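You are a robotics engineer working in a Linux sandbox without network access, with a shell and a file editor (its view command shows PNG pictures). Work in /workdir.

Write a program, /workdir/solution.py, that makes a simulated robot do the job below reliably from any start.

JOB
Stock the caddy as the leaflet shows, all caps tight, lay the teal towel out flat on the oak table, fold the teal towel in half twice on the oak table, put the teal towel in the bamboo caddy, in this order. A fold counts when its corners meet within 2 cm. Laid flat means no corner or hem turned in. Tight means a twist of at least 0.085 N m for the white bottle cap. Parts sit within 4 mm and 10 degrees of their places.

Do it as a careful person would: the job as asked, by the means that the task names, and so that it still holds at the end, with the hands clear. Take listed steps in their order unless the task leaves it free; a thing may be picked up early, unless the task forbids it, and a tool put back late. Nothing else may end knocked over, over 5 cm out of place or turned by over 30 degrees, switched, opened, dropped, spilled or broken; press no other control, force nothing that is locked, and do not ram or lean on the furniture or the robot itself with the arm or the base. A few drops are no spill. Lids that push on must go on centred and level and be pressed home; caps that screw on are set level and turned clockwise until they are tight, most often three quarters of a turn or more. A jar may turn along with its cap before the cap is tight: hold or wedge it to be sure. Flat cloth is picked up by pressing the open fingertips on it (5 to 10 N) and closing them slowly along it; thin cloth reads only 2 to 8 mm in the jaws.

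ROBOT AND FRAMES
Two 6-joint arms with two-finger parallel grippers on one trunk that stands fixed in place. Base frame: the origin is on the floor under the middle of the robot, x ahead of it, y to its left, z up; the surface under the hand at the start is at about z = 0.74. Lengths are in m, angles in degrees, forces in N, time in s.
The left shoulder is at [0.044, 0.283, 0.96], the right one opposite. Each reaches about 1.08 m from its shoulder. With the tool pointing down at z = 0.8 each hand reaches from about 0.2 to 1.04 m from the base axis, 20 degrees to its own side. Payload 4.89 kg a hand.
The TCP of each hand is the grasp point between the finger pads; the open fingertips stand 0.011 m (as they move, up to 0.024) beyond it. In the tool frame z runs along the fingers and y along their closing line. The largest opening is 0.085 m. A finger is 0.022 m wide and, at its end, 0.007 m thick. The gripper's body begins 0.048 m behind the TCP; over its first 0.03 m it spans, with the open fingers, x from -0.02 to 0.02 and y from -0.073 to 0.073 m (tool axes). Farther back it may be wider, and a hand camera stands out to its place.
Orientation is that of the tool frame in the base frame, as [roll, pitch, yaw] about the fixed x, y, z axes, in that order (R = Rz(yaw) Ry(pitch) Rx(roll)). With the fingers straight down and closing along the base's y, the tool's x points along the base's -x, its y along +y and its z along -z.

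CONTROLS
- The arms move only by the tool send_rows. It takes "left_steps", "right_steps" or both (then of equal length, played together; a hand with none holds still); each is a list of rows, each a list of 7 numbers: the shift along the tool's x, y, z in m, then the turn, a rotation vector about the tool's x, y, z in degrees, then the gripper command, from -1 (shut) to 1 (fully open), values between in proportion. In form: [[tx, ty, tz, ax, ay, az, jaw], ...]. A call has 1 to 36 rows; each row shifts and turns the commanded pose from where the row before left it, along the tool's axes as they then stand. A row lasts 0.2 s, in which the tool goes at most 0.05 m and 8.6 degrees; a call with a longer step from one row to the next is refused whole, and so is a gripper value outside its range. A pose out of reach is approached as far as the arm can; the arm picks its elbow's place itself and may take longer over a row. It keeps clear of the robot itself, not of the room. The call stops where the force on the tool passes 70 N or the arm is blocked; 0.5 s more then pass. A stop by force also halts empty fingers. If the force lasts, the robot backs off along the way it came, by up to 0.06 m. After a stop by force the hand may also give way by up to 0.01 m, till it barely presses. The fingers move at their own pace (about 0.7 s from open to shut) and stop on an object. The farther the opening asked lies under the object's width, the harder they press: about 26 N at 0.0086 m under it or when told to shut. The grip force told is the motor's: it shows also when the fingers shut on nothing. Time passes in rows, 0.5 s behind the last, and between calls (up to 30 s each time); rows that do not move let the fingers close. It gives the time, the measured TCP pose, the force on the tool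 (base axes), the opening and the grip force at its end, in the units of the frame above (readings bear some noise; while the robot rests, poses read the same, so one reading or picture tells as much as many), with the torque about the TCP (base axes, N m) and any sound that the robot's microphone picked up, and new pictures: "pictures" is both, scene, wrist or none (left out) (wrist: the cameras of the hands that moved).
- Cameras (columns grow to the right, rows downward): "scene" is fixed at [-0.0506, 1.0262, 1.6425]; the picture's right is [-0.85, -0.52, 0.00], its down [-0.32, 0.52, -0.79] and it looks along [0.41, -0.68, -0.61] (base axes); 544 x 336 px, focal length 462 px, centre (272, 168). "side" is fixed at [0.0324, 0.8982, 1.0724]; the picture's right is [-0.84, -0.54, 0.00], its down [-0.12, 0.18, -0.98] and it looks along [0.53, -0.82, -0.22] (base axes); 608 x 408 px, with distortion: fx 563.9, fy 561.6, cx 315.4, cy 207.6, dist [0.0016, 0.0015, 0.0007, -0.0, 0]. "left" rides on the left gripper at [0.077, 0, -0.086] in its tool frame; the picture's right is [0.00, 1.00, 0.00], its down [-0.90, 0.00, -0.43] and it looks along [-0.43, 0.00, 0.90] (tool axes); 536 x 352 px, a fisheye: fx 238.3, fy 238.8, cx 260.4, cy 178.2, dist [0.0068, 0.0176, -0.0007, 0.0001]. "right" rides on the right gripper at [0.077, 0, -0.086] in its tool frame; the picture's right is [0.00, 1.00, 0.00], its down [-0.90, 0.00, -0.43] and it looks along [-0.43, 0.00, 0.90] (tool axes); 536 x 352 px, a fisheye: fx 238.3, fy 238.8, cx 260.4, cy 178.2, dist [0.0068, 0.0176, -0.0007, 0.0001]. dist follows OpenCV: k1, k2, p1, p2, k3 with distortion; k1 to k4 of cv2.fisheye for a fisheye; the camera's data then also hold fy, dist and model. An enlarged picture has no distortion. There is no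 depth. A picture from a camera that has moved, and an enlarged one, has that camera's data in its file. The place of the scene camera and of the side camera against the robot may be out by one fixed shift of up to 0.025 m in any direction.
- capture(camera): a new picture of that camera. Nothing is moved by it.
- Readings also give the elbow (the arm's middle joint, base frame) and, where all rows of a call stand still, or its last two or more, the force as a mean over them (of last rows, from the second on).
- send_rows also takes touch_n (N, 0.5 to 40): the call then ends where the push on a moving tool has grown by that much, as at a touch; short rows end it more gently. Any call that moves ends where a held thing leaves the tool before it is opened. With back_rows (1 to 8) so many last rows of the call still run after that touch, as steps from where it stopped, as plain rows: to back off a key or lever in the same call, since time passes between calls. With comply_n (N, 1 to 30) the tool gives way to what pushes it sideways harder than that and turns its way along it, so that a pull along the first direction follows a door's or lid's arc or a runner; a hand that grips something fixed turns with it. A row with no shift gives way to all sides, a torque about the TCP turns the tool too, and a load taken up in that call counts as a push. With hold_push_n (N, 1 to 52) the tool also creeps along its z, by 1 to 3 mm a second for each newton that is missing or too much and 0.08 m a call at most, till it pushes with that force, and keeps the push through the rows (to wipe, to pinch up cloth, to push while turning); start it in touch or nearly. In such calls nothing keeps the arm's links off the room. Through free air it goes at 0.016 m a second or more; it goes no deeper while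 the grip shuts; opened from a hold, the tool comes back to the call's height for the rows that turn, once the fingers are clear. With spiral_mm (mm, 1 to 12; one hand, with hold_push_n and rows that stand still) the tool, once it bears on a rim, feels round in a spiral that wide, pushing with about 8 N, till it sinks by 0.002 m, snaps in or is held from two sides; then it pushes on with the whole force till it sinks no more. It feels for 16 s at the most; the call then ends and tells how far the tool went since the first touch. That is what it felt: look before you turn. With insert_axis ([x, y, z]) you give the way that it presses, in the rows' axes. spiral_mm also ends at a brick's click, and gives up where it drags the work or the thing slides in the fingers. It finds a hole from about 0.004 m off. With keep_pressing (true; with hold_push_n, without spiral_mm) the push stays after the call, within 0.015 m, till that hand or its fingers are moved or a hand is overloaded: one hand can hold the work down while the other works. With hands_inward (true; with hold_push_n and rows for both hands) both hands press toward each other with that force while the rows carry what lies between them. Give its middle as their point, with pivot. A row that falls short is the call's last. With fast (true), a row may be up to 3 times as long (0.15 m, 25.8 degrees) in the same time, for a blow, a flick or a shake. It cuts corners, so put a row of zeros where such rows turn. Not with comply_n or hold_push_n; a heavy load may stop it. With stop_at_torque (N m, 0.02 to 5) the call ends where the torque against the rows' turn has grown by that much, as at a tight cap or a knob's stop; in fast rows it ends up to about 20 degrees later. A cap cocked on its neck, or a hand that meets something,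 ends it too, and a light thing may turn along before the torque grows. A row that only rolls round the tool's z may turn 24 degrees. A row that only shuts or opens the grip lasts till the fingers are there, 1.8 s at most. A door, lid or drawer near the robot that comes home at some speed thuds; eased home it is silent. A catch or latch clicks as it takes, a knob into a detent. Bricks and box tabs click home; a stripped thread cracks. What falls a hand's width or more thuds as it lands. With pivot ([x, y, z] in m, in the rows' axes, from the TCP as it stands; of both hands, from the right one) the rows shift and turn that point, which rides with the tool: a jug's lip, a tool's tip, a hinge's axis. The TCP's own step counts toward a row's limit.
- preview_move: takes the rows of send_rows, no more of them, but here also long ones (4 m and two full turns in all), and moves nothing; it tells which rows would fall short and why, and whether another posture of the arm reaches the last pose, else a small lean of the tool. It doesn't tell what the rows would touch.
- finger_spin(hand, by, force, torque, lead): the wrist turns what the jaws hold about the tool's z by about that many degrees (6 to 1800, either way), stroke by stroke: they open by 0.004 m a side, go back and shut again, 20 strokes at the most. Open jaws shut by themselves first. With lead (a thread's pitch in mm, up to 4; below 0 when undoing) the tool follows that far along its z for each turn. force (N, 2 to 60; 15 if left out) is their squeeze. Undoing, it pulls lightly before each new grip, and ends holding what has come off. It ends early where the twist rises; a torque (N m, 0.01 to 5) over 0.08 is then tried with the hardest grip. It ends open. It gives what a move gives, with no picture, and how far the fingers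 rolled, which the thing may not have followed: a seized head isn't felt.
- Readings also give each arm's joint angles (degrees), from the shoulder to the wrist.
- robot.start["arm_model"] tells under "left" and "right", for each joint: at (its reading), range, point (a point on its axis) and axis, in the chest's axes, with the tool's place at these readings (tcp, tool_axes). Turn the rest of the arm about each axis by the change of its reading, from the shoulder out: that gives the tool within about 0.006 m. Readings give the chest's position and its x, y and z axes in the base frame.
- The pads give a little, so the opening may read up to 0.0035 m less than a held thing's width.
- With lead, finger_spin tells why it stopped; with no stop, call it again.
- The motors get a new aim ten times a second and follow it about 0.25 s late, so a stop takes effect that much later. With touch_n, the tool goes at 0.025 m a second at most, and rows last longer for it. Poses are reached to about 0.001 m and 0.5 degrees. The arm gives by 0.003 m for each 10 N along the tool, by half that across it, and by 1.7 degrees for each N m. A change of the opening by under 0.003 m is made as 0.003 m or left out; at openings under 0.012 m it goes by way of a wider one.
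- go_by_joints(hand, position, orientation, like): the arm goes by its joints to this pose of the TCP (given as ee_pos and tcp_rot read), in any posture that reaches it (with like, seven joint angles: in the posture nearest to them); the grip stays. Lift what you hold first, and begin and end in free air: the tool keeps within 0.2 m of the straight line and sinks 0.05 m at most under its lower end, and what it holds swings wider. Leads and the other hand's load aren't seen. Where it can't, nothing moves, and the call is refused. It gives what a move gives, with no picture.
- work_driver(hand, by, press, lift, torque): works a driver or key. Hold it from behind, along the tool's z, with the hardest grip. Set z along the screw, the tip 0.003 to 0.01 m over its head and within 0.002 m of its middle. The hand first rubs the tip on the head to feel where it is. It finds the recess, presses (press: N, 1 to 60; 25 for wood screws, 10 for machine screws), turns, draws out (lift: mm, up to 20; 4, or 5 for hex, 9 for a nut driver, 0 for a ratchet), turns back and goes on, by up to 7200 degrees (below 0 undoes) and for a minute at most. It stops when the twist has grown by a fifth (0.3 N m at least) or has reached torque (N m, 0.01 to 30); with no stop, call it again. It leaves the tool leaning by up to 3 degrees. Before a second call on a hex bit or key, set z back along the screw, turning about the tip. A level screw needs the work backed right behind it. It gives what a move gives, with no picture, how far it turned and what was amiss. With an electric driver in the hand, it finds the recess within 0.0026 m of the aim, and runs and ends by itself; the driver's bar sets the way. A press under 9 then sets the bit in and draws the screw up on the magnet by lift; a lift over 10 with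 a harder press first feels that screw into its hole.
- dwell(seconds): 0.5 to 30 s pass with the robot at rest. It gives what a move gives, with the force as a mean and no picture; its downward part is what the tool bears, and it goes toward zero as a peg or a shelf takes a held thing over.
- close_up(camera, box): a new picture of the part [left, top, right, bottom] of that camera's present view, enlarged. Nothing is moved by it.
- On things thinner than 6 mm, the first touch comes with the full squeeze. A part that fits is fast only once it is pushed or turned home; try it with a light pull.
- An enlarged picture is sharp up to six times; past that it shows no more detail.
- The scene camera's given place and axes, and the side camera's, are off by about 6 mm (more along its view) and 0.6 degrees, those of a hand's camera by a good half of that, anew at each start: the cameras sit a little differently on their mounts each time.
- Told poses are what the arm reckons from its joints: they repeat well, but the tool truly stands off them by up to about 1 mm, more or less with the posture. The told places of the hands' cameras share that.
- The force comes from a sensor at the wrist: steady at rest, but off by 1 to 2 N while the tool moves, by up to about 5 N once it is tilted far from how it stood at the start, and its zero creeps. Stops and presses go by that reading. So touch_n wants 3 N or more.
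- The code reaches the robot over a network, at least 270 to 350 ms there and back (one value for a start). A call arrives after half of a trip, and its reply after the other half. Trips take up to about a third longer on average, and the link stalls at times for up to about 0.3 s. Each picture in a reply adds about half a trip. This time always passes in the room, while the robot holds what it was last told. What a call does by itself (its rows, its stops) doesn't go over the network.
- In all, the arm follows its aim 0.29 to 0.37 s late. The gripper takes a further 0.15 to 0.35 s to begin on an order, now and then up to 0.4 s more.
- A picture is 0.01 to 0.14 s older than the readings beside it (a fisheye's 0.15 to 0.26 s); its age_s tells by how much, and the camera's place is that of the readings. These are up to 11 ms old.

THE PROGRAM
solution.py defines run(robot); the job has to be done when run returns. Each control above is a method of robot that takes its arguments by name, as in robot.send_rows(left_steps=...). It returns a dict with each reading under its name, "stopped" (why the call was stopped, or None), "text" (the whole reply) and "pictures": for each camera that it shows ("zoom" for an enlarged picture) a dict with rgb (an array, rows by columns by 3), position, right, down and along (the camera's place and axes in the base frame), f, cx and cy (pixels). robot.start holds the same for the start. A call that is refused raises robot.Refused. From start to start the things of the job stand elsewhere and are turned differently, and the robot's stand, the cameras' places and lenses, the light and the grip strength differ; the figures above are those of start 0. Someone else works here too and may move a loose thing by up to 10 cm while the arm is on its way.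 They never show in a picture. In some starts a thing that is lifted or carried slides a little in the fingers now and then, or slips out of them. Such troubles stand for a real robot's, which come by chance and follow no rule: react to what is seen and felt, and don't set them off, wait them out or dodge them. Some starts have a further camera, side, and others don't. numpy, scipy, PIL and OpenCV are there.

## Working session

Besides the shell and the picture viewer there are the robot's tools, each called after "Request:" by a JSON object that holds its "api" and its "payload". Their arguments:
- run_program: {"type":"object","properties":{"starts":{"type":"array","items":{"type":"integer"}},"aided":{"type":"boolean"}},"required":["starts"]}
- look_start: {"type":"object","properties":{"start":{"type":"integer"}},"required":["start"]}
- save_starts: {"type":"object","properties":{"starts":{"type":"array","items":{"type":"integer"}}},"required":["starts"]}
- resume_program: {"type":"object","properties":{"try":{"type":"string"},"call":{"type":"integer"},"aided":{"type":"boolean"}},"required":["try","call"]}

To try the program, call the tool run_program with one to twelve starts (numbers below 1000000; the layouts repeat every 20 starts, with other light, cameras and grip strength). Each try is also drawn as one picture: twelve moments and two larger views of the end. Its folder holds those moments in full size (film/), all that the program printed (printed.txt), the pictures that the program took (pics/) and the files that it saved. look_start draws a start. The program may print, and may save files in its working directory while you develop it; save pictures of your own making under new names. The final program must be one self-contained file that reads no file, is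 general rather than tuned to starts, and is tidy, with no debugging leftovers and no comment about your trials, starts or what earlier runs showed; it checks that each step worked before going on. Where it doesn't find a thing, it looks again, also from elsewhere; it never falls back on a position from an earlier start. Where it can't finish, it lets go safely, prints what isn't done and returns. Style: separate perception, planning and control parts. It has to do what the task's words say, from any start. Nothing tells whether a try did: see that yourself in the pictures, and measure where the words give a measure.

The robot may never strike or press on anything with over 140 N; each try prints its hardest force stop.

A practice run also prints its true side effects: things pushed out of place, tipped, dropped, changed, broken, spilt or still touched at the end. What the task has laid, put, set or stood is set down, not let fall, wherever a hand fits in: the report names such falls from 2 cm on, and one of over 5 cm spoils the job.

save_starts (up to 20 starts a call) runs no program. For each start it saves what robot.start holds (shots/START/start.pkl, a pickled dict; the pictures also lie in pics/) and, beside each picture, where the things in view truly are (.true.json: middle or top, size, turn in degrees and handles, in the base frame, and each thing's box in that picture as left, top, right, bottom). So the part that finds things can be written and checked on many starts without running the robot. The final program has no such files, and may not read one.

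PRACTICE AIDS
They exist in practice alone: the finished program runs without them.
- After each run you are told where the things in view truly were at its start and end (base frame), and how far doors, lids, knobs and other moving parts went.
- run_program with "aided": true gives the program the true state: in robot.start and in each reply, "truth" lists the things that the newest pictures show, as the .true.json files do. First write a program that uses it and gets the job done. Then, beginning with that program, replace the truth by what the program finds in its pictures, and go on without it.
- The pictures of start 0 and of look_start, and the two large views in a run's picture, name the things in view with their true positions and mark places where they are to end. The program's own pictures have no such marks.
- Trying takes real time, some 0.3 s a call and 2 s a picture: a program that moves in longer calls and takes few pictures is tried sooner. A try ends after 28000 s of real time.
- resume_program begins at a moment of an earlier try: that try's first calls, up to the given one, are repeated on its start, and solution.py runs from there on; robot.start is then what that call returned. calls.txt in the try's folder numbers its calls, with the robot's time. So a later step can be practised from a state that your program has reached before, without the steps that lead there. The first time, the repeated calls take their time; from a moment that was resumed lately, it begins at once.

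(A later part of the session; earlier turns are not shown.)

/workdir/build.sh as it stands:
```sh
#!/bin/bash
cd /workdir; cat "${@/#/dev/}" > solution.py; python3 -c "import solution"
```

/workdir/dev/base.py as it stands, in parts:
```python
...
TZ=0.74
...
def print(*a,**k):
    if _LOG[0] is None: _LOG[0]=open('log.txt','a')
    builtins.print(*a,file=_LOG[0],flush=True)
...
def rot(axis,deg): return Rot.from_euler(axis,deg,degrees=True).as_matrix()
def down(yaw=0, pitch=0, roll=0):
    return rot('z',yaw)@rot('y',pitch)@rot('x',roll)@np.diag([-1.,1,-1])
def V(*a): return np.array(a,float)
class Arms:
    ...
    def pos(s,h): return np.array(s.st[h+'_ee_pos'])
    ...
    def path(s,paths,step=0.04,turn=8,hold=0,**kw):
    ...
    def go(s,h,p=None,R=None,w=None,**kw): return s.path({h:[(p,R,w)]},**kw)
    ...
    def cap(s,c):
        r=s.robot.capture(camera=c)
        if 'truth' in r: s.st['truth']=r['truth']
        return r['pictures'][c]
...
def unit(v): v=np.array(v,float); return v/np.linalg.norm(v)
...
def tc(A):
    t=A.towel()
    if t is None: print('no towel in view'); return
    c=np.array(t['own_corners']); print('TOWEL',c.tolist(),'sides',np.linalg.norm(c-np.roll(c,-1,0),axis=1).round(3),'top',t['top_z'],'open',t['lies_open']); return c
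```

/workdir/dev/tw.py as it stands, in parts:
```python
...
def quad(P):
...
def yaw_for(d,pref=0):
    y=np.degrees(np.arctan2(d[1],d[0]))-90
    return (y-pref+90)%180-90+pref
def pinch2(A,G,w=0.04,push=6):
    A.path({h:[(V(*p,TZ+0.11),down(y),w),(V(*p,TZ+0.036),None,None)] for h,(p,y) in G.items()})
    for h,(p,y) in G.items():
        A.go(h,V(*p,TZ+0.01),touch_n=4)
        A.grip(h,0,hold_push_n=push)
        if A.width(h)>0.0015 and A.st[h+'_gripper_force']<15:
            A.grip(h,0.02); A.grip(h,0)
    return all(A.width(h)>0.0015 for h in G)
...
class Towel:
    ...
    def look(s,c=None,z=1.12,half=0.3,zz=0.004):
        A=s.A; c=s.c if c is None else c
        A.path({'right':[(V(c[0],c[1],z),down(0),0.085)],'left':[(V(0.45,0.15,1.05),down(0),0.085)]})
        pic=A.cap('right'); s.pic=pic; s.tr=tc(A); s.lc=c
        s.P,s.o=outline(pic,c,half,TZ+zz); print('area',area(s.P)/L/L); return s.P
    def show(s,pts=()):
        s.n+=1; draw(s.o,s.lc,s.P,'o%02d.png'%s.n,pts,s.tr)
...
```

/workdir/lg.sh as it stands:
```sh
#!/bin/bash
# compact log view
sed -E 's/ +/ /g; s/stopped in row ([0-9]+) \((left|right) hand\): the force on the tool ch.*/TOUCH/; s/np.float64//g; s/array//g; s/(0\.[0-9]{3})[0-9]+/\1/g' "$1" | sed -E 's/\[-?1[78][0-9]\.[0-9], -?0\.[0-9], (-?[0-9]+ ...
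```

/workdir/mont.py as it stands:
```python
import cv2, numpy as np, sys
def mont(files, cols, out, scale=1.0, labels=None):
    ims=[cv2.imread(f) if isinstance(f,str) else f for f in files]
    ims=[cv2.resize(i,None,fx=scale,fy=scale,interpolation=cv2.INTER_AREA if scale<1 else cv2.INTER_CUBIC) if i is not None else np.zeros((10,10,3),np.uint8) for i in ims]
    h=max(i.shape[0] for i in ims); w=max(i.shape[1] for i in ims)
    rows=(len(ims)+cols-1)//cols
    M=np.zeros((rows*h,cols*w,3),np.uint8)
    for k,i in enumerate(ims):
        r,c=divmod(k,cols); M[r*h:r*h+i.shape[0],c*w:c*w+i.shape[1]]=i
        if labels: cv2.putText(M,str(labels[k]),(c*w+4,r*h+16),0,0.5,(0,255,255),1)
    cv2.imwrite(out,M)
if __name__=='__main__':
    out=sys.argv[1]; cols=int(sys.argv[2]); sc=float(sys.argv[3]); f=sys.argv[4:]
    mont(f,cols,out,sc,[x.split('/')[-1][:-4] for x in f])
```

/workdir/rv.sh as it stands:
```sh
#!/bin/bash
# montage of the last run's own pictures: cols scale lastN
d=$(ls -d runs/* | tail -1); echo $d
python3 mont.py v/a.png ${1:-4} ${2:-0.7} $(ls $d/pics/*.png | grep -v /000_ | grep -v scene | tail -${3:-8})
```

```bash
cd /workdir; ./lg.sh runs/013_start14/log.txt 1 60 220; ./rv.sh 4 0.8 12
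```

```text
 [126/2] right [ 0.47 -0.351 1.1201] y-179 F[0.0, 0.6, 0.3] w0.085 g0.1 left [0.450 0.149 1.0497] y-179 F[-0.1, 0.3, 0.0] w0.085 g0.0 
TOWEL [[0.634, -0.214, 0.743], [0.643, -0.488, 0.745], [0.355, -0.514, 0.743], [0.343, -0.216, 0.743]] sides [0.274 0.289 0.298 0.291] top 0.76 open 0.96
area 0.926
 [131/10] left [ 0.609 -0.236 0.776] y92 F[0.2, 0.3, 0.1] w0.04 g0.1 right [ 0.615 -0.462 0.775] y-87 F[0.2, -0.4, 0.3] w0.040 g0.1 
 [132/15] left [ 0.610 -0.236 0.767] y92 F[0.0, 0.5, 2.1] w0.040 g0.0 TOUCH
 [136/30] left [ 0.609 -0.237 0.768] y92 F[-0.6, -0.7, 6.1] w0.004 g42.4 
 [137/40] right [ 0.616 -0.462 0.766] y-87 F[-0.5, 0.8, 3.0] w0.040 g0.8 TOUCH
 [141/59] right [ 0.616 -0.463 0.768 ] y-87 F[-1.9, -0.1, 5.4] w0.004 g41.8 
TOWEL [[0.621, -0.215, 0.741], [0.633, -0.498, 0.743], [0.367, -0.51, 0.743], [0.36, -0.212, 0.743]] sides [0.283 0.266 0.298 0.261] top 0.758 open 0.93
 [146/95] left [ 0.461 -0.243 0.864] [141.4, -0.1, 92.5] F[0.5, -0.2, -0.1] w0.004 g41.8 right [ 0.470 -0.469 0.865] [-142.4, 0.2, -87.4] F[-3.2, 1.0, -2.5] w0.004 g41.6 
TOWEL [[0.49, -0.22, 0.841], [0.497, -0.505, 0.838], [0.366, -0.51, 0.743], [0.36, -0.212, 0.743]] sides [0.285 0.162 0.298 0.163] top 0.859 open 0.53
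 [147/104] left [ 0.452 -0.244 0.854] [140.0, -0.2, 92.5] F[0.8, -0.7, 0.0] w0.004 g42.0 right [ 0.470 -0.469 0.865] [-142.5, 0.2, -87.4] F[-2.7, 1.2, -2.1] w0.004 g41.9 
TOWEL [[0.481, -0.221, 0.831], [0.497, -0.504, 0.838], [0.366, -0.51, 0.743], [0.36, -0.212, 0.743]] sides [0.284 0.162 0.298 0.15 ] top 0.859 open 0.53
 [149/116] left [ 0.452 -0.244 0.854] [140.0, -0.2, 92.5] F[0.7, -0.3, 0.0] w0.024 g0.0 right [ 0.470 -0.469 0.865] [-142.4, 0.0, -87.4] F[-3.4, 1.1, -1.6] w0.024 g0.1 
TOWEL [[0.439, -0.229, 0.762], [0.494, -0.514, 0.752], [0.366, -0.51, 0.743], [0.36, -0.212, 0.743]] sides [0.29 0.128 0.298 0.083] top 0.775 open 0.58
 [150/118] left [ 0.429 -0.245 0.881] [140.0, -0.2, 92.5] F[0.6, -0.1, -0.4] w0.024 g0.0 right [ 0.469 -0.469 0.866] [-142.4, 0.1, -87.4] F[-3.1, 0.9, -1.9] w0.024 g0.0 
 [154/122] right [ 0.419 -0.359 0.949] y179 F[0.2, -0.7, -0.5] w0.085 g0.0 left [0.448 0.150 1.049 ] y-179 F[0.3, 0.1, 0.3] w0.085 g0.2 
TOWEL [[0.439, -0.229, 0.762], [0.494, -0.514, 0.752], [0.366, -0.51, 0.743], [0.36, -0.212, 0.743]] sides [0.29 0.128 0.298 0.083] top 0.775 open 0.58
area 0.556
 [157/128] right [ 0.449 -0.481 0.775] y-176 F[-0.7, 0.4, 0.2] w0.04 g0.1 
 [158/133] right [ 0.449 -0.480 0.766] y-176 F[0.1, 0.1, 2.9] w0.040 g0.2 TOUCH
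 [161/146] right [ 0.450 -0.480 0.767] y-175 F[-1.3, 1.7, 8.6] w0.004 g42.1 
TOWEL [[0.435, -0.245, 0.762], [0.493, -0.524, 0.75], [0.378, -0.525, 0.743], [0.359, -0.229, 0.743]] sides [0.285 0.115 0.297 0.08 ] top 0.776 open 0.55
 [166/174] right [ 0.432 -0.293 0.833] [-130.3, 0.2, -175.9] F[2.2, -1.9, -0.2] w0.003 g41.7 
TOWEL [[0.414, -0.244, 0.764], [0.506, -0.288, 0.76], [0.362, -0.326, 0.774], [0.359, -0.229, 0.743]] sides [0.102 0.15 0.102 0.061] top 0.829 open 0.28
 [168/187] right [ 0.428 -0.251 0.785] [-129.9, 0.2, -175.9] F[2.8, -2.9, 0.8] w0.003 g41.3 
TOWEL [[0.414, -0.242, 0.762], [0.452, -0.219, 0.752], [0.37, -0.315, 0.762], [0.358, -0.229, 0.743]] sides [0.046 0.127 0.089 0.061] top 0.793 open 0.26
 [169/197] right [ 0.428 -0.251 0.785] [-129.9, 0.2, -176.0] F[2.5, -3.2, 0.9] w0.024 g0.1 
TOWEL [[0.414, -0.238, 0.754], [0.455, -0.218, 0.754], [0.366, -0.312, 0.764], [0.358, -0.227, 0.743]] sides [0.046 0.13 0.088 0.058] top 0.796 open 0.27
 [171/203] right [ 0.424 -0.197 0.830] [-130.0, 0.1, -175.9] F[2.2, -1.9, 0.0] w0.024 g0.2 
 [173/207] right [ 0.401 -0.289 0.900] y-179 F[-0.3, -0.3, -0.3] w0.085 g0.2 left [0.449 0.149 1.05 ] y-179 F[0.4, 0.4, -0.1] w0.085 g0.1 
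TOWEL [[0.414, -0.237, 0.758], [0.454, -0.215, 0.751], [0.364, -0.31, 0.764], [0.358, -0.226, 0.743]] sides [0.046 0.132 0.087 0.059] top 0.798 open 0.28
area 0.299
runs/013_start14
```

View /workdir/v/a.png

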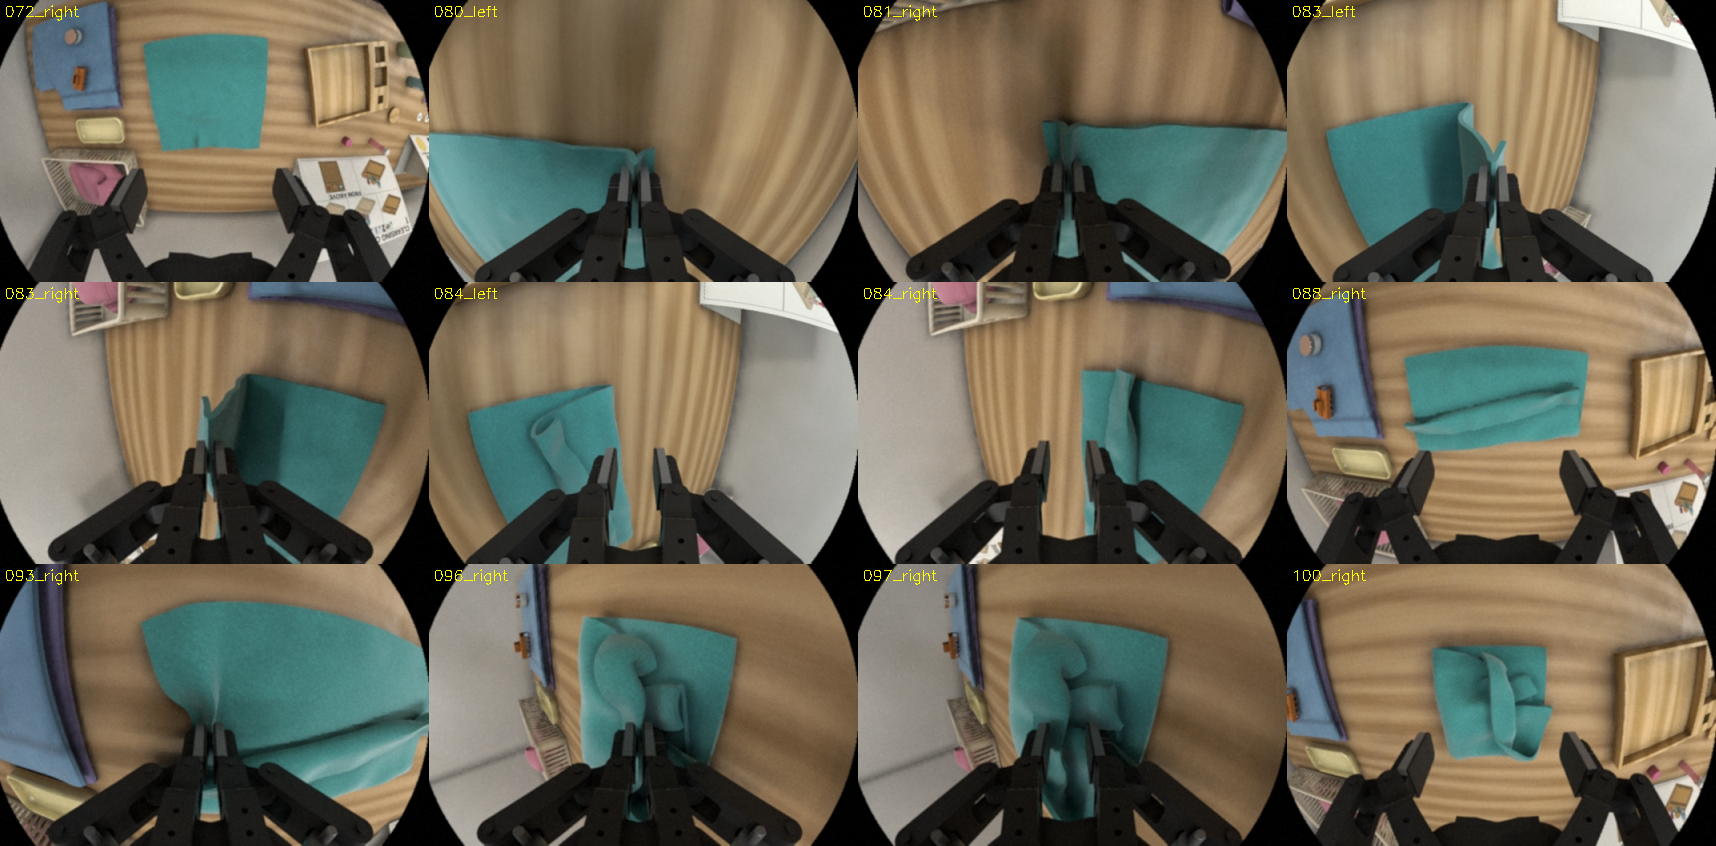

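```bash
cd /workdir
cat > dev/exp.py <<'E'
def lean(f,deg): return Rot.from_rotvec(V(-f[1],f[0],0)*deg,degrees=True).as_matrix()
def tip(p,z,R): return V(p[0],p[1],TZ+z)-0.024*R[:,2]
def carry(A,G,E,f,t1,zend,peak=0.115):
    W=[(0.06,0.025,0),(0.18,0.055,.1),(0.38,0.10,.4),(0.58,peak,.7),(0.8,0.08,1)]
    def wp(h,t,z,ta):
        R=lean(f,t1*ta)@down(G[h][1]); return (tip(G[h][0]+(E[h]-G[h][0])*t,z,R),R,None)
    A.path({h:[wp(h,*x) for x in W] for h in G},step=0.02); tc(A)
    A.path({h:[wp(h,1,zend,1)] for h in G},step=0.015,pictures='wrist'); tc(A)
    A.path({h:[(None,None,0.025)] for h in G},pictures='wrist'); tc(A)
    A.path({h:[(A.pos(h)-A.R(h)[:,2]*0.07,None,None)] for h in G})
def run(robot):
    A=Arms(robot); T=Towel(A)
    P=T.look(); C=quad(P)
    o=np.argsort(C[:,0]); near=C[o[:2]]; far=C[o[2:]]; near=near[np.argsort(-near[:,1])]; far=far[np.argsort(-far[:,1])]
    f=unit(near.mean(0)-far.mean(0)); G={}
    for k,h in enumerate(('left','right')):
        G[h]=(near[k]-0.02*f+0.022*unit(near[1-k]-near[k]),yaw_for(f,(-90,90)[k]))
    pinch2(A,G); 
    d=0.30-0.044; y=-0.35; xF=0.36; sg={'left':1,'right':-1}
    def both(W,**kw): A.path({h:[(V(x,y+sg[h]*d/2,TZ+0.024+z),down(-90*sg[h]),None) for x,z in W] for h in G},**kw); return tc(A)
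    both([(0.38,0.08),(0.42,0.2),(xF,0.285)],step=0.03,pictures='wrist')
    both([(xF+0.02,0.25),(xF+0.07,0.21),(xF+0.14,0.13)],step=0.02,pictures='wrist')
    c=both([(xF+0.09,0.09)],step=0.02,pictures='wrist')[:,:2]
    m=c[[0,1]].mean(0); j=unit(c[0]-c[1]); f=V(-j[1],j[0]); print(m,j,f)
    E={h:m+sg[h]*j*d/2-0.038*f for h in G}
    A.path({h:[(V(*(E[h]-0.02*f),TZ+0.024+0.045),down(yaw_for(f,-90*sg[h])),None),(V(*E[h],TZ+0.024+0.014),None,None)] for h in G},step=0.015,pictures='wrist'); tc(A)
    A.path({h:[(None,None,0.03)] for h in G},pictures='wrist'); tc(A)
    A.path({h:[(A.pos(h)+V(0,0,0.07),None,None)] for h in G})
    P=T.look(V(0.42,-0.36),z=0.95); T.show(); C=quad(P)
    o=np.argsort(C[:,1]); a=C[o[:2]].mean(0); b=C[o[2:]].mean(0); f=unit(b-a); h='right'
    G={h:(a+0.027*f,yaw_for(f,0))}
    pinch2(A,G,0.04,8); A.cap(h); c1=tc(A); sh=(c1-T.tr)[[0,3],:2].mean(0)
    carry(A,G,{h:b+sh-0.045*f},f,50,0.03)
    P=T.look(V(0.40,-0.29),z=0.9); T.show()
E
./build.sh base.py tw.py exp.py
```

```text
(no output)
```

Request:
{"api": "resume_program", "payload": {"try": "006_start14", "call": 49, "aided": true}}

```text
start 14: the program ran to its end; ended at 179 s after 25 calls; force stops 0; side effects: none; picture: runs/014_start14/film.png
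truly, at the start (base frame, m): micellar water bottle middle [0.379, 0.349, 0.791], turned 95.0 degrees; cotton pad jar middle [0.282, 0.269, 0.773], turned 152.0 degrees; face brush middle [0.611, 0.207, 0.787], turned -147.0 degrees; white bottle cap middle [0.292, 0.395, 0.749], turned 94.0 degrees; bamboo jar lid middle [0.508, 0.289, 0.747], turned 109.0 degrees; brush cover middle [0.609, 0.079, 0.753], turned -39.0 degrees; teal towel middle [0.465, -0.381, 0.759], its own corners [[0.486, -0.31, 0.743], [0.504, -0.431, 0.743], [0.421, -0.526, 0.744], [0.418, -0.265, 0.743]], 38% lying open; oak table top [0.538, -0.02, 0.74], turned -90.0 degrees; bamboo caddy top [0.431, 0.007, 0.75], turned 16.0 degrees; leaflet middle [0.767, 0.12, 0.873], turned -90.0 degrees; bamboo caddy middle [0.42, 0.046, 0.756], turned 16.0 degrees; dust cover middle [0.503, 0.495, 0.745], turned -90.0 degrees
truly, at the end (base frame, m): micellar water bottle middle [0.379, 0.349, 0.791], turned 95.0 degrees; cotton pad jar middle [0.282, 0.269, 0.773], turned 152.0 degrees; face brush middle [0.611, 0.207, 0.787], turned -147.0 degrees; white bottle cap middle [0.292, 0.395, 0.749], turned 94.0 degrees; bamboo jar lid middle [0.508, 0.289, 0.747], turned 109.0 degrees; brush cover middle [0.609, 0.079, 0.753], turned -39.0 degrees; teal towel middle [0.425, -0.29, 0.754], its own corners [[0.382, -0.219, 0.743], [0.33, -0.251, 0.786], [0.39, -0.21, 0.757], [0.387, -0.22, 0.754]], 27% lying open; oak table top [0.538, -0.02, 0.74], turned -90.0 degrees; bamboo caddy top [0.431, 0.007, 0.75], turned 16.0 degrees; bamboo caddy middle [0.42, 0.046, 0.756], turned 16.0 degrees; leaflet middle [0.767, 0.12, 0.873], turned -90.0 degrees; hair claw middle [0.418, -0.68, 0.792], turned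 -20.0 degrees; cream pot middle [0.308, -0.69, 0.785], turned -90.0 degrees; yellow dish middle [0.573, -0.67, 0.751], turned -90.0 degrees
```

```bash
cd /workdir && ./lg.sh runs/014_start14/log.txt 4 60 200; ./rv.sh 4 0.75 16
```

```text
 [131/8] left [ 0.358 -0.235 0.776] y92 F[0.6, 0.0, -0.2] w0.04 g0.1 right [ 0.369 -0.486 0.776] y-87 F[0.7, -0.5, 0.1] w0.040 g0.1 
 [132/12] left [ 0.359 -0.235 0.766] y92 F[-0.3, 0.8, 2.6] w0.040 g0.8 TOUCH
 [136/26] left [ 0.359 -0.235 0.768] y92 F[0.8, 1.3, 6.2] w0.004 g42.4 
 [138/35] right [ 0.369 -0.487 0.766] y-87 F[0.1, 0.2, 1.7] w0.040 g0.2 TOUCH
 [141/52] right [ 0.370 -0.487 0.767] y-87 F[-2.0, -0.3, 7.8] w0.004 g41.4 
 [144/77] left [ 0.360 -0.221 1.0481] y90 F[0.4, -0.6, -0.2] w0.004 g42.0 right [ 0.361 -0.478 1.0462] y-89 F[0.0, 1.0, -0.9] w0.004 g41.5 
TOWEL [[0.384, -0.201, 0.759], [0.38, -0.496, 0.755], [0.358, -0.502, 1.024], [0.36, -0.203, 1.025]] sides [0.295 0.27 0.299 0.267] top 1.039 open 0.08
 [148/102] left [ 0.500 -0.223 0.894] y89 F[-0.1, 0.2, 0.1] w0.004 g41.9 right [ 0.500 -0.478 0.894] y-89 F[-0.5, 0.0, 0.3] w0.004 g41.9 
TOWEL [[0.381, -0.203, 0.743], [0.383, -0.498, 0.743], [0.498, -0.502, 0.872], [0.5, -0.204, 0.872]] sides [0.295 0.173 0.298 0.176] top 0.885 open 0.55
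 [150/117] left [ 0.449 -0.222 0.854] y90 F[0.6, -0.2, 0.5] w0.004 g41.7 right [ 0.450 -0.478 0.853] y-90 F[0.1, 0.8, 0.0] w0.004 g42.0 
TOWEL [[0.381, -0.203, 0.743], [0.383, -0.498, 0.743], [0.447, -0.502, 0.832], [0.449, -0.203, 0.832]] sides [0.295 0.11 0.299 0.112] top 0.845 open 0.5
[ 0.382 -0.350] [-0.006 1. ] [-1. -0.006]
 [153/137] left [ 0.418 -0.221 0.778] y90 F[0.4, -0.8, 0.7] w0.004 g41.3 right [ 0.420 -0.477 0.778] y-89 F[-0.4, 0.9, -0.3] w0.004 g41.7 
TOWEL [[0.384, -0.203, 0.743], [0.385, -0.5, 0.743], [0.418, -0.501, 0.756], [0.418, -0.202, 0.755]] sides [0.297 0.035 0.299 0.036] top 0.769 open 0.52
 [155/150] left [ 0.419 -0.221 0.778] y90 F[0.4, 0.0, 0.5] w0.030 g0.0 right [ 0.420 -0.477 0.778] y-89 F[-0.3, 0.1, -0.4] w0.030 g0.1 
TOWEL [[0.384, -0.203, 0.743], [0.385, -0.5, 0.743], [0.405, -0.501, 0.756], [0.406, -0.204, 0.754]] sides [0.297 0.024 0.297 0.025] top 0.768 open 0.52
 [156/156] left [ 0.419 -0.221 0.848 ] y90 F[0.3, 0.1, -0.2] w0.030 g0.2 right [ 0.420 -0.477 0.848] y-89 F[0.0, 0.5, -0.2] w0.030 g0.2 
 [160/160] right [ 0.420 -0.359 0.949] y180 F[-0.4, -0.1, -0.4] w0.085 g0.1 left [0.448 0.149 1.0514] y180 F[0.1, 0.7, 0.4] w0.085 g0.1 
TOWEL [[0.384, -0.203, 0.743], [0.385, -0.5, 0.743], [0.393, -0.501, 0.755], [0.392, -0.206, 0.755]] sides [0.297 0.014 0.295 0.015] top 0.763 open 0.52
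area 0.496
 [162/167] right [ 0.423 -0.478 0.776] y-179 F[0.0, -0.1, -0.2] w0.04 g0.1 
 [164/173] right [ 0.423 -0.478 0.769] y-179 F[-0.4, 0.0, 2.3] w0.040 g0.3 TOUCH
 [166/185] right [ 0.424 -0.478 0.771] y179 F[1.5, 0.9, 8.8] w0.008 g26.1 
TOWEL [[0.383, -0.221, 0.743], [0.389, -0.508, 0.743], [0.395, -0.494, 0.751], [0.39, -0.225, 0.755]] sides [0.287 0.017 0.269 0.014] top 0.766 open 0.48
 [171/212] right [ 0.422 -0.286 0.831] [-129.9, -0.3, -179.9] F[2.5, -2.7, 0.6] w0.006 g22.3 
TOWEL [[0.383, -0.221, 0.743], [0.384, -0.353, 0.843], [0.4, -0.318, 0.829], [0.39, -0.225, 0.755]] sides [0.166 0.041 0.119 0.014] top 0.846 open 0.28
 [173/225] right [ 0.423 -0.243 0.785] [-129.9, -0.4, -179.9] F[2.3, -3.4, 1.6] w0.006 g22.4 
TOWEL [[0.382, -0.219, 0.743], [0.338, -0.274, 0.799], [0.399, -0.274, 0.784], [0.387, -0.221, 0.755]] sides [0.09 0.063 0.062 0.013] top 0.803 open 0.26
 [175/236] right [ 0.423 -0.243 0.785] [-130.0, -0.4, -179.9] F[2.4, -3.1, 1.1] w0.024 g0.0 
TOWEL [[0.382, -0.219, 0.743], [0.333, -0.259, 0.792], [0.391, -0.269, 0.79], [0.387, -0.221, 0.755]] sides [0.08 0.059 0.06 0.013] top 0.799 open 0.26
 [176/242] right [ 0.423 -0.190 0.830] [-130.0, -0.3, -179.8] F[2.7, -3.4, 0.2] w0.024 g0.2 
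 [178/246] right [ 0.4 -0.29 0.9 ] y-180 F[-0.4, -0.4, -0.3] w0.084 g0.0 left [0.45 0.15 1.0507] y180 F[0.1, 0.2, 0.3] w0.085 g0.1 
TOWEL [[0.382, -0.219, 0.743], [0.33, -0.251, 0.786], [0.39, -0.21, 0.757], [0.387, -0.22, 0.754]] sides [0.075 0.078 0.011 0.012] top 0.788 open 0.27
area 0.286
runs/014_start14
```

View /workdir/v/a.png

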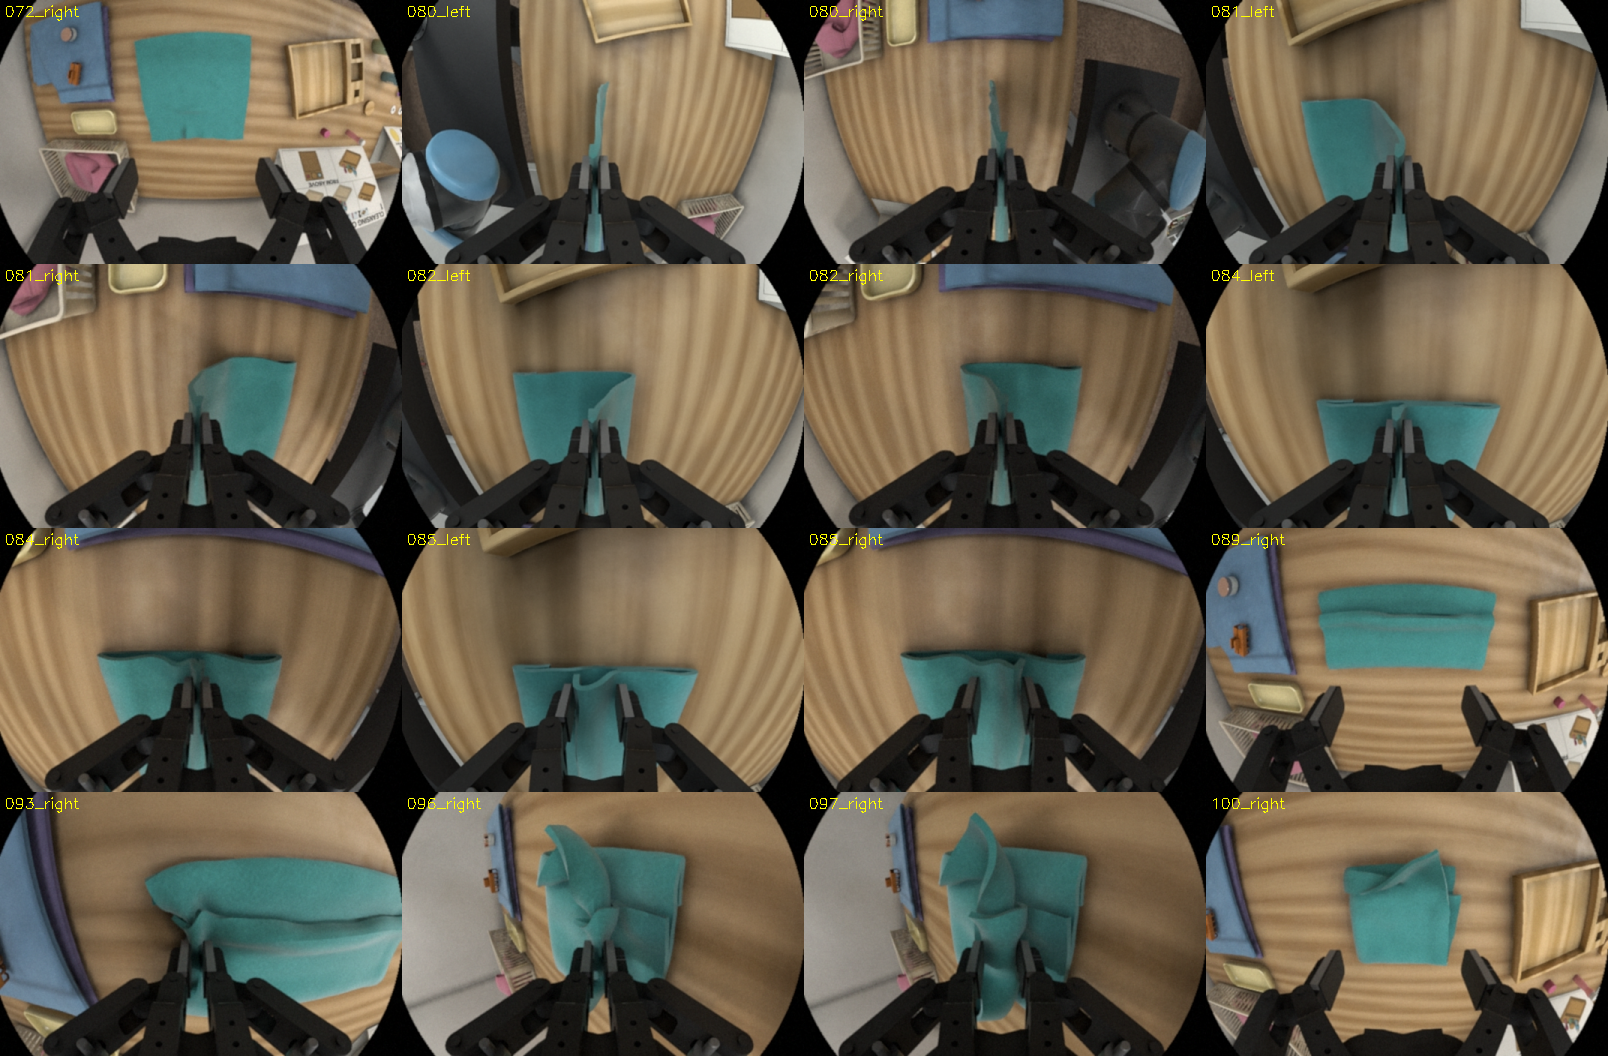

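```bash
cd /workdir
python3 - <<'E'
s=open('dev/exp.py').read()
s=s.replace("both([(0.38,0.08),(0.42,0.2),(xF,0.285)],step=0.03,pictures='wrist')","both([(0.38,0.08),(0.40,0.2),(xF-0.02,0.285)],step=0.03)")
s=s.replace("both([(xF+0.02,0.25),(xF+0.07,0.21),(xF+0.14,0.13)],step=0.02,pictures='wrist')","both([(xF+0.01,0.268),(xF+0.06,0.258),(xF+0.11,0.235),(xF+0.15,0.17),(xF+0.15,0.125)],step=0.02,pictures='wrist')")
s=s.replace("both([(xF+0.09,0.09)],step=0.02,pictures='wrist')","both([(xF+0.10,0.09)],step=0.02)").replace("-0.038*f","-0.030*f")
open('dev/exp.py','w').write(s)
E
./build.sh base.py tw.py exp.py
```

```text
(no output)
```

Request:
{"api": "resume_program", "payload": {"try": "006_start14", "call": 49, "aided": true}}

```text
start 14: the program ran to its end; ended at 178 s after 25 calls; force stops 0; side effects: none; picture: runs/015_start14/film.png
truly, at the start (base frame, m): micellar water bottle middle [0.379, 0.349, 0.791], turned 95.0 degrees; cotton pad jar middle [0.282, 0.269, 0.773], turned 152.0 degrees; face brush middle [0.611, 0.207, 0.787], turned -147.0 degrees; white bottle cap middle [0.292, 0.395, 0.749], turned 94.0 degrees; bamboo jar lid middle [0.508, 0.289, 0.747], turned 109.0 degrees; brush cover middle [0.609, 0.079, 0.753], turned -39.0 degrees; teal towel middle [0.465, -0.381, 0.759], its own corners [[0.486, -0.31, 0.743], [0.504, -0.431, 0.743], [0.421, -0.526, 0.744], [0.418, -0.265, 0.743]], 38% lying open; oak table top [0.538, -0.02, 0.74], turned -90.0 degrees; bamboo caddy top [0.431, 0.007, 0.75], turned 16.0 degrees; leaflet middle [0.767, 0.12, 0.873], turned -90.0 degrees; bamboo caddy middle [0.42, 0.046, 0.756], turned 16.0 degrees; dust cover middle [0.503, 0.495, 0.745], turned -90.0 degrees
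truly, at the end (base frame, m): micellar water bottle middle [0.379, 0.349, 0.791], turned 95.0 degrees; cotton pad jar middle [0.282, 0.269, 0.773], turned 152.0 degrees; face brush middle [0.611, 0.207, 0.787], turned -147.0 degrees; white bottle cap middle [0.292, 0.395, 0.749], turned 94.0 degrees; bamboo jar lid middle [0.508, 0.289, 0.747], turned 109.0 degrees; brush cover middle [0.609, 0.079, 0.753], turned -39.0 degrees; teal towel middle [0.461, -0.292, 0.753], its own corners [[0.393, -0.218, 0.743], [0.391, -0.233, 0.764], [0.395, -0.214, 0.755], [0.39, -0.224, 0.749]], 27% lying open; oak table top [0.538, -0.02, 0.74], turned -90.0 degrees; bamboo caddy top [0.431, 0.007, 0.75], turned 16.0 degrees; bamboo caddy middle [0.42, 0.046, 0.756], turned 16.0 degrees; leaflet middle [0.767, 0.12, 0.873], turned -90.0 degrees; hair claw middle [0.418, -0.68, 0.792], turned -20.0 degrees; cream pot middle [0.308, -0.69, 0.785], turned -90.0 degrees; yellow dish middle [0.573, -0.67, 0.751], turned -90.0 degrees
```

```bash
cd /workdir && ./lg.sh runs/015_start14/log.txt 9 60 200 | grep -v "left.*right"; ./rv.sh 4 0.75 12
```

```text
TOWEL [[0.341, -0.201, 0.757], [0.336, -0.498, 0.754], [0.336, -0.502, 1.024], [0.341, -0.203, 1.025]] sides [0.297 0.27 0.299 0.268] top 1.039 open 0.09
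TOWEL [[0.39, -0.203, 0.743], [0.388, -0.5, 0.745], [0.506, -0.502, 0.866], [0.509, -0.203, 0.866]] sides [0.297 0.169 0.299 0.171] top 0.88 open 0.53
TOWEL [[0.39, -0.203, 0.743], [0.389, -0.5, 0.745], [0.456, -0.502, 0.831], [0.459, -0.202, 0.832]] sides [0.297 0.109 0.3 0.113] top 0.845 open 0.5
[ 0.389 -0.351] [0.003 1. ] [-1. 0.003]
TOWEL [[0.39, -0.203, 0.744], [0.389, -0.501, 0.745], [0.416, -0.503, 0.755], [0.419, -0.204, 0.756]] sides [0.298 0.029 0.299 0.031] top 0.769 open 0.5
TOWEL [[0.392, -0.202, 0.743], [0.39, -0.501, 0.745], [0.404, -0.503, 0.756], [0.407, -0.205, 0.754]] sides [0.299 0.018 0.298 0.019] top 0.768 open 0.51
 [159/156] right [ 0.420 -0.360 0.949 ] y-180 F[0.0, -0.7, -0.6] w0.084 g0.1 left [0.45 0.149 1.0511] y-179 F[0.3, 0.3, 0.3] w0.084 g0.1 
TOWEL [[0.391, -0.202, 0.743], [0.39, -0.5, 0.745], [0.39, -0.501, 0.751], [0.389, -0.208, 0.752]] sides [0.298 0.006 0.293 0.011] top 0.763 open 0.51
area 0.502
 [162/163] right [ 0.462 -0.478 0.776] y-179 F[0.0, -0.4, 0.3] w0.040 g0.1 
 [163/170] right [ 0.462 -0.478 0.769] y-179 F[0.1, -0.1, 2.3] w0.040 g0.1 TOUCH
 [165/182] right [ 0.463 -0.478 0.770] y-179 F[-2.1, -1.1, 9.0] w0.007 g31.5 
TOWEL [[0.393, -0.218, 0.743], [0.408, -0.513, 0.743], [0.408, -0.515, 0.749], [0.391, -0.225, 0.752]] sides [0.295 0.006 0.291 0.012] top 0.763 open 0.48
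 [170/213] right [ 0.463 -0.284 0.832 ] [-129.8, -0.2, -179.5] F[3.1, -3.0, -0.1] w0.006 g27.6 
TOWEL [[0.393, -0.218, 0.743], [0.397, -0.315, 0.832], [0.398, -0.302, 0.839], [0.391, -0.225, 0.752]] sides [0.132 0.015 0.116 0.012] top 0.839 open 0.28
 [172/228] right [ 0.464 -0.242 0.786] [-129.8, -0.2, 179.9] F[3.0, -3.5, 1.0] w0.006 g26.8 
TOWEL [[0.393, -0.218, 0.743], [0.403, -0.269, 0.798], [0.401, -0.256, 0.8], [0.39, -0.224, 0.752]] sides [0.076 0.013 0.059 0.011] top 0.8 open 0.26
 [174/239] right [ 0.464 -0.242 0.786] [-129.9, -0.2, 179.9] F[2.7, -3.5, 1.0] w0.024 g0.1 
TOWEL [[0.393, -0.218, 0.743], [0.4, -0.256, 0.794], [0.397, -0.242, 0.791], [0.39, -0.224, 0.752]] sides [0.064 0.015 0.044 0.011] top 0.794 open 0.27
 [175/245] right [ 0.463 -0.188 0.831] [-129.9, -0.1, -180.0] F[2.7, -2.9, 0.8] w0.024 g0.1 
 [178/249] right [ 0.400 -0.290 0.899] y179 F[0.0, 0.2, -0.2] w0.085 g0.2 left [0.449 0.15 1.0499] y180 F[0.1, -0.1, 0.1] w0.084 g0.0 
TOWEL [[0.393, -0.218, 0.743], [0.391, -0.233, 0.764], [0.395, -0.214, 0.755], [0.39, -0.224, 0.749]] sides [0.026 0.021 0.013 0.009] top 0.775 open 0.27
area 0.281
runs/015_start14
```

View /workdir/v/a.png

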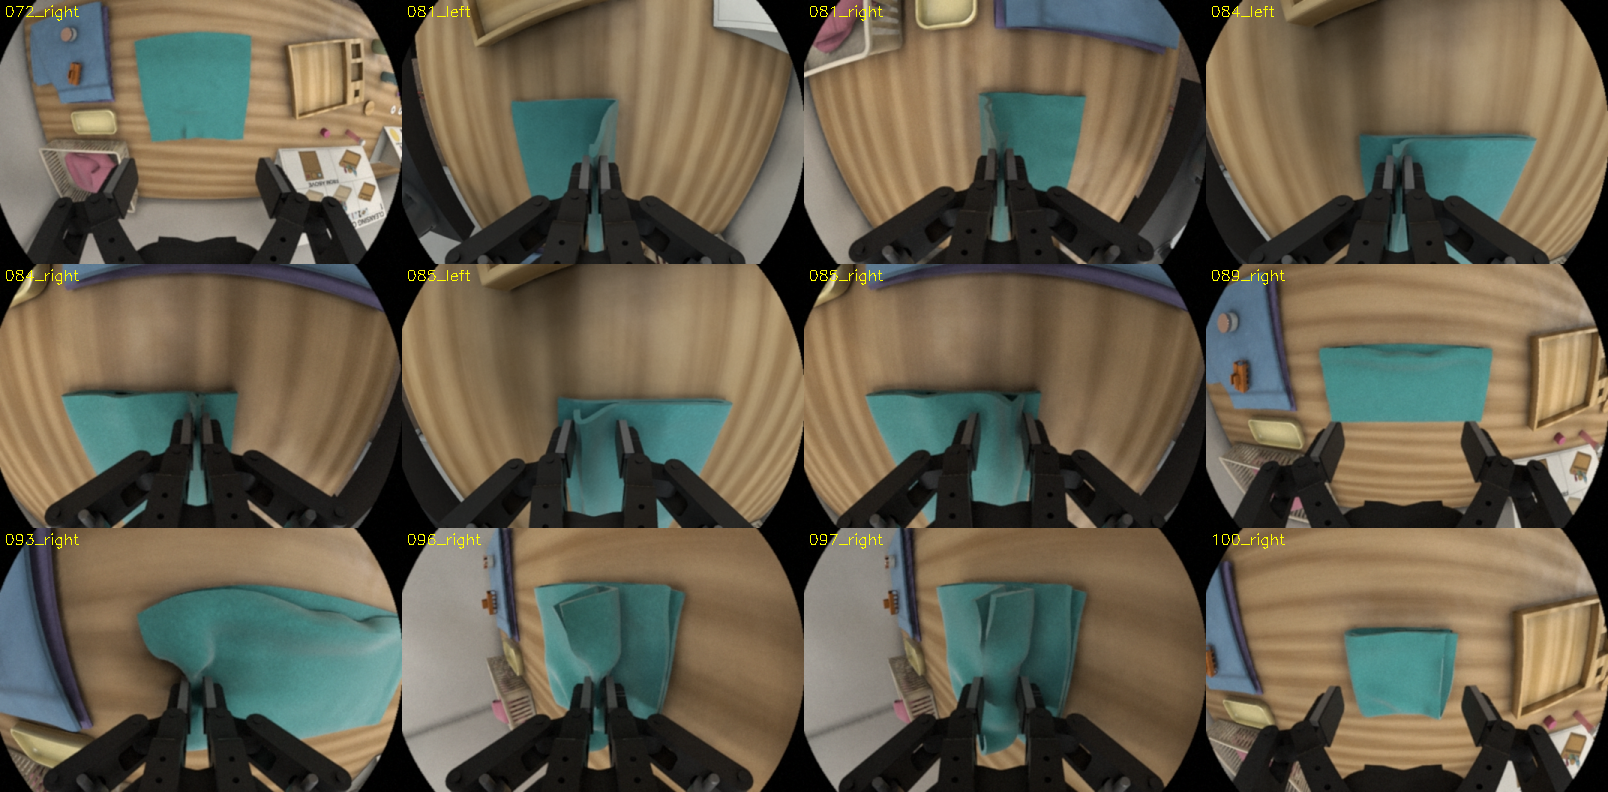

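```bash
cd /workdir
cp dev/exp.py dev/exp015.py; grep -n "" runs/015_start14/calls.txt | tail -14 | tr '\n' ' '
python3 - <<'E'
s=open('dev/exp.py').read()
s=s[:s.index('def run')]+'''def run(robot):
    A=Arms(robot); h='right'; A.cap(h)
    tray=V(0.431,0.007); g=rot('z',16)[:2,0]
    f=V(0,1); p=V(0.465,-0.233-0.027)
    pinch2(A,{h:(p,0)},0.045,10); A.cap(h); tc(A)
    A.go(h,V(*(p-0.03*f),TZ+0.024+0.08),step=0.02); A.go(h,V(*(p-0.05*f),TZ+0.024+0.17),step=0.02,pictures='wrist'); tc(A)
    R=down(yaw_for(g,-70))
    def at(s,z): return (V(*(tray+s*g),0.75+0.024+z),R,None)
    A.path({h:[at(-0.06,0.17)]},step=0.025,pictures='wrist'); tc(A)
    A.path({h:[at(-0.06,0.125),at(-0.03,0.105),at(0.01,0.08),at(0.04,0.04),at(0.045,0.02)]},step=0.015,pictures='wrist'); tc(A)
    A.go(h,None,None,0.035,pictures='wrist'); tc(A)
    A.go(h,A.pos(h)+V(0,0,0.12),pictures='wrist'); tc(A)
    A.go(h,V(*tray,0.9),down(0),0.085,pictures='both'); tc(A)
'''
open('dev/exp.py','w').write(s)
E
./build.sh base.py tw.py exp.py
```

```text
61:61 153.6 s send_rows 62:62 155.3 s send_rows 63:63 158.8 s send_rows 64:64 159.2 s capture 65:65 161.7 s send_rows 66:66 163.3 s send_rows 67:67 165.4 s send_rows 68:68 165.8 s capture 69:69 170.1 s send_rows 70:70 172.0 s send_rows 71:71 173.7 s send_rows 72:72 175.2 s send_rows 73:73 177.5 s send_rows 74:74 177.8 s capture 
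```

Request:
{"api": "resume_program", "payload": {"try": "015_start14", "call": 74, "aided": true}}

```text
start 14: the program ran to its end; ended at 204 s after 12 calls; force stops 0; side effects: none; picture: runs/016_start14/film.png
truly, at the start (base frame, m): micellar water bottle middle [0.379, 0.349, 0.791], turned 95.0 degrees; cotton pad jar middle [0.282, 0.269, 0.773], turned 152.0 degrees; face brush middle [0.611, 0.207, 0.787], turned -147.0 degrees; white bottle cap middle [0.292, 0.395, 0.749], turned 94.0 degrees; bamboo jar lid middle [0.508, 0.289, 0.747], turned 109.0 degrees; brush cover middle [0.609, 0.079, 0.753], turned -39.0 degrees; teal towel middle [0.465, -0.381, 0.759], its own corners [[0.486, -0.31, 0.743], [0.504, -0.431, 0.743], [0.421, -0.526, 0.744], [0.418, -0.265, 0.743]], 38% lying open; oak table top [0.538, -0.02, 0.74], turned -90.0 degrees; bamboo caddy top [0.431, 0.007, 0.75], turned 16.0 degrees; leaflet middle [0.767, 0.12, 0.873], turned -90.0 degrees; bamboo caddy middle [0.42, 0.046, 0.756], turned 16.0 degrees; dust cover middle [0.503, 0.495, 0.745], turned -90.0 degrees
truly, at the end (base frame, m): micellar water bottle middle [0.379, 0.349, 0.791], turned 95.0 degrees; cotton pad jar middle [0.282, 0.269, 0.773], turned 152.0 degrees; face brush middle [0.611, 0.207, 0.787], turned -147.0 degrees; white bottle cap middle [0.292, 0.395, 0.749], turned 94.0 degrees; bamboo jar lid middle [0.508, 0.289, 0.747], turned 109.0 degrees; brush cover middle [0.609, 0.079, 0.753], turned -39.0 degrees; teal towel middle [0.416, -0.029, 0.768], its own corners [[0.312, -0.115, 0.743], [0.474, 0.097, 0.765], [0.445, 0.085, 0.753], [0.317, -0.109, 0.743]], 37% lying open; oak table top [0.538, -0.02, 0.74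], turned -90.0 degrees; bamboo caddy top [0.431, 0.007, 0.75], turned 16.0 degrees; bamboo caddy middle [0.42, 0.046, 0.756], turned 16.0 degrees; leaflet middle [0.767, 0.12, 0.873], turned -90.0 degrees
```

```bash
cd /workdir && ./lg.sh runs/016_start14/log.txt 1 60 200 | grep -v "left.*right"; ./rv.sh 4 0.75 8
```

```text
 [180/5] right [ 0.464 -0.259 0.776] y179 F[0.2, -0.7, 3.7] w0.045 g0.8 
 [182/11] right [ 0.464 -0.259 0.775] y179 F[-1.5, -0.6, 4.0] w0.045 g0.8 TOUCH
 [185/28] right [ 0.465 -0.258 0.776] y180 F[0.2, 1.8, 9.4] w0.007 g39.6 
TOWEL [[0.395, -0.218, 0.743], [0.404, -0.225, 0.762], [0.406, -0.213, 0.754], [0.392, -0.223, 0.749]] sides [0.022 0.015 0.018 0.008] top 0.777 open 0.24
 [187/40] right [ 0.464 -0.290 0.840] y-179 F[-0.1, 0.2, -0.1] w0.007 g39.0 
 [189/50] right [ 0.464 -0.309 0.934 ] y-179 F[-0.3, -0.2, -0.5] w0.007 g39.0 
TOWEL [[0.393, -0.218, 0.743], [0.401, -0.277, 0.912], [0.398, -0.282, 0.883], [0.39, -0.221, 0.75]] sides [0.179 0.03 0.147 0.008] top 0.929 open 0.2
 [193/67] right [ 0.373 -0.009 0.944] y106 F[-0.5, -0.9, -0.4] w0.007 g37.3 
TOWEL [[0.317, -0.137, 0.743], [0.379, 0.057, 0.904], [0.371, 0.055, 0.877], [0.32, -0.128, 0.743]] sides [0.26 0.028 0.232 0.009] top 0.936 open 0.25
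 [197/94] right [0.475 0.018 0.793] y105 F[-0.2, 0.2, 0.8] w0.007 g37.7 
TOWEL [[0.312, -0.115, 0.743], [0.476, 0.088, 0.759], [0.448, 0.085, 0.753], [0.317, -0.109, 0.743]] sides [0.261 0.029 0.234 0.008] top 0.8 open 0.35
 [199/102] right [0.475 0.018 0.793] y105 F[-0.3, 0.1, -0.2] w0.035 g0.0 
TOWEL [[0.312, -0.115, 0.743], [0.474, 0.093, 0.764], [0.447, 0.085, 0.753], [0.317, -0.109, 0.743]] sides [0.264 0.03 0.234 0.008] top 0.8 open 0.36
 [201/107] right [0.475 0.018 0.913] y105 F[-0.6, 0.4, -0.3] w0.035 g0.0 
TOWEL [[0.312, -0.115, 0.743], [0.474, 0.097, 0.765], [0.445, 0.085, 0.753], [0.317, -0.109, 0.743]] sides [0.268 0.034 0.233 0.008] top 0.8 open 0.37
 [204/112] right [0.431 0.007 0.900] y-179 F[0.1, 0.3, -0.1] w0.085 g0.0 
TOWEL [[0.312, -0.115, 0.743], [0.474, 0.097, 0.765], [0.445, 0.085, 0.753], [0.317, -0.109, 0.743]] sides [0.268 0.034 0.233 0.008] top 0.8 open 0.37
runs/016_start14
```

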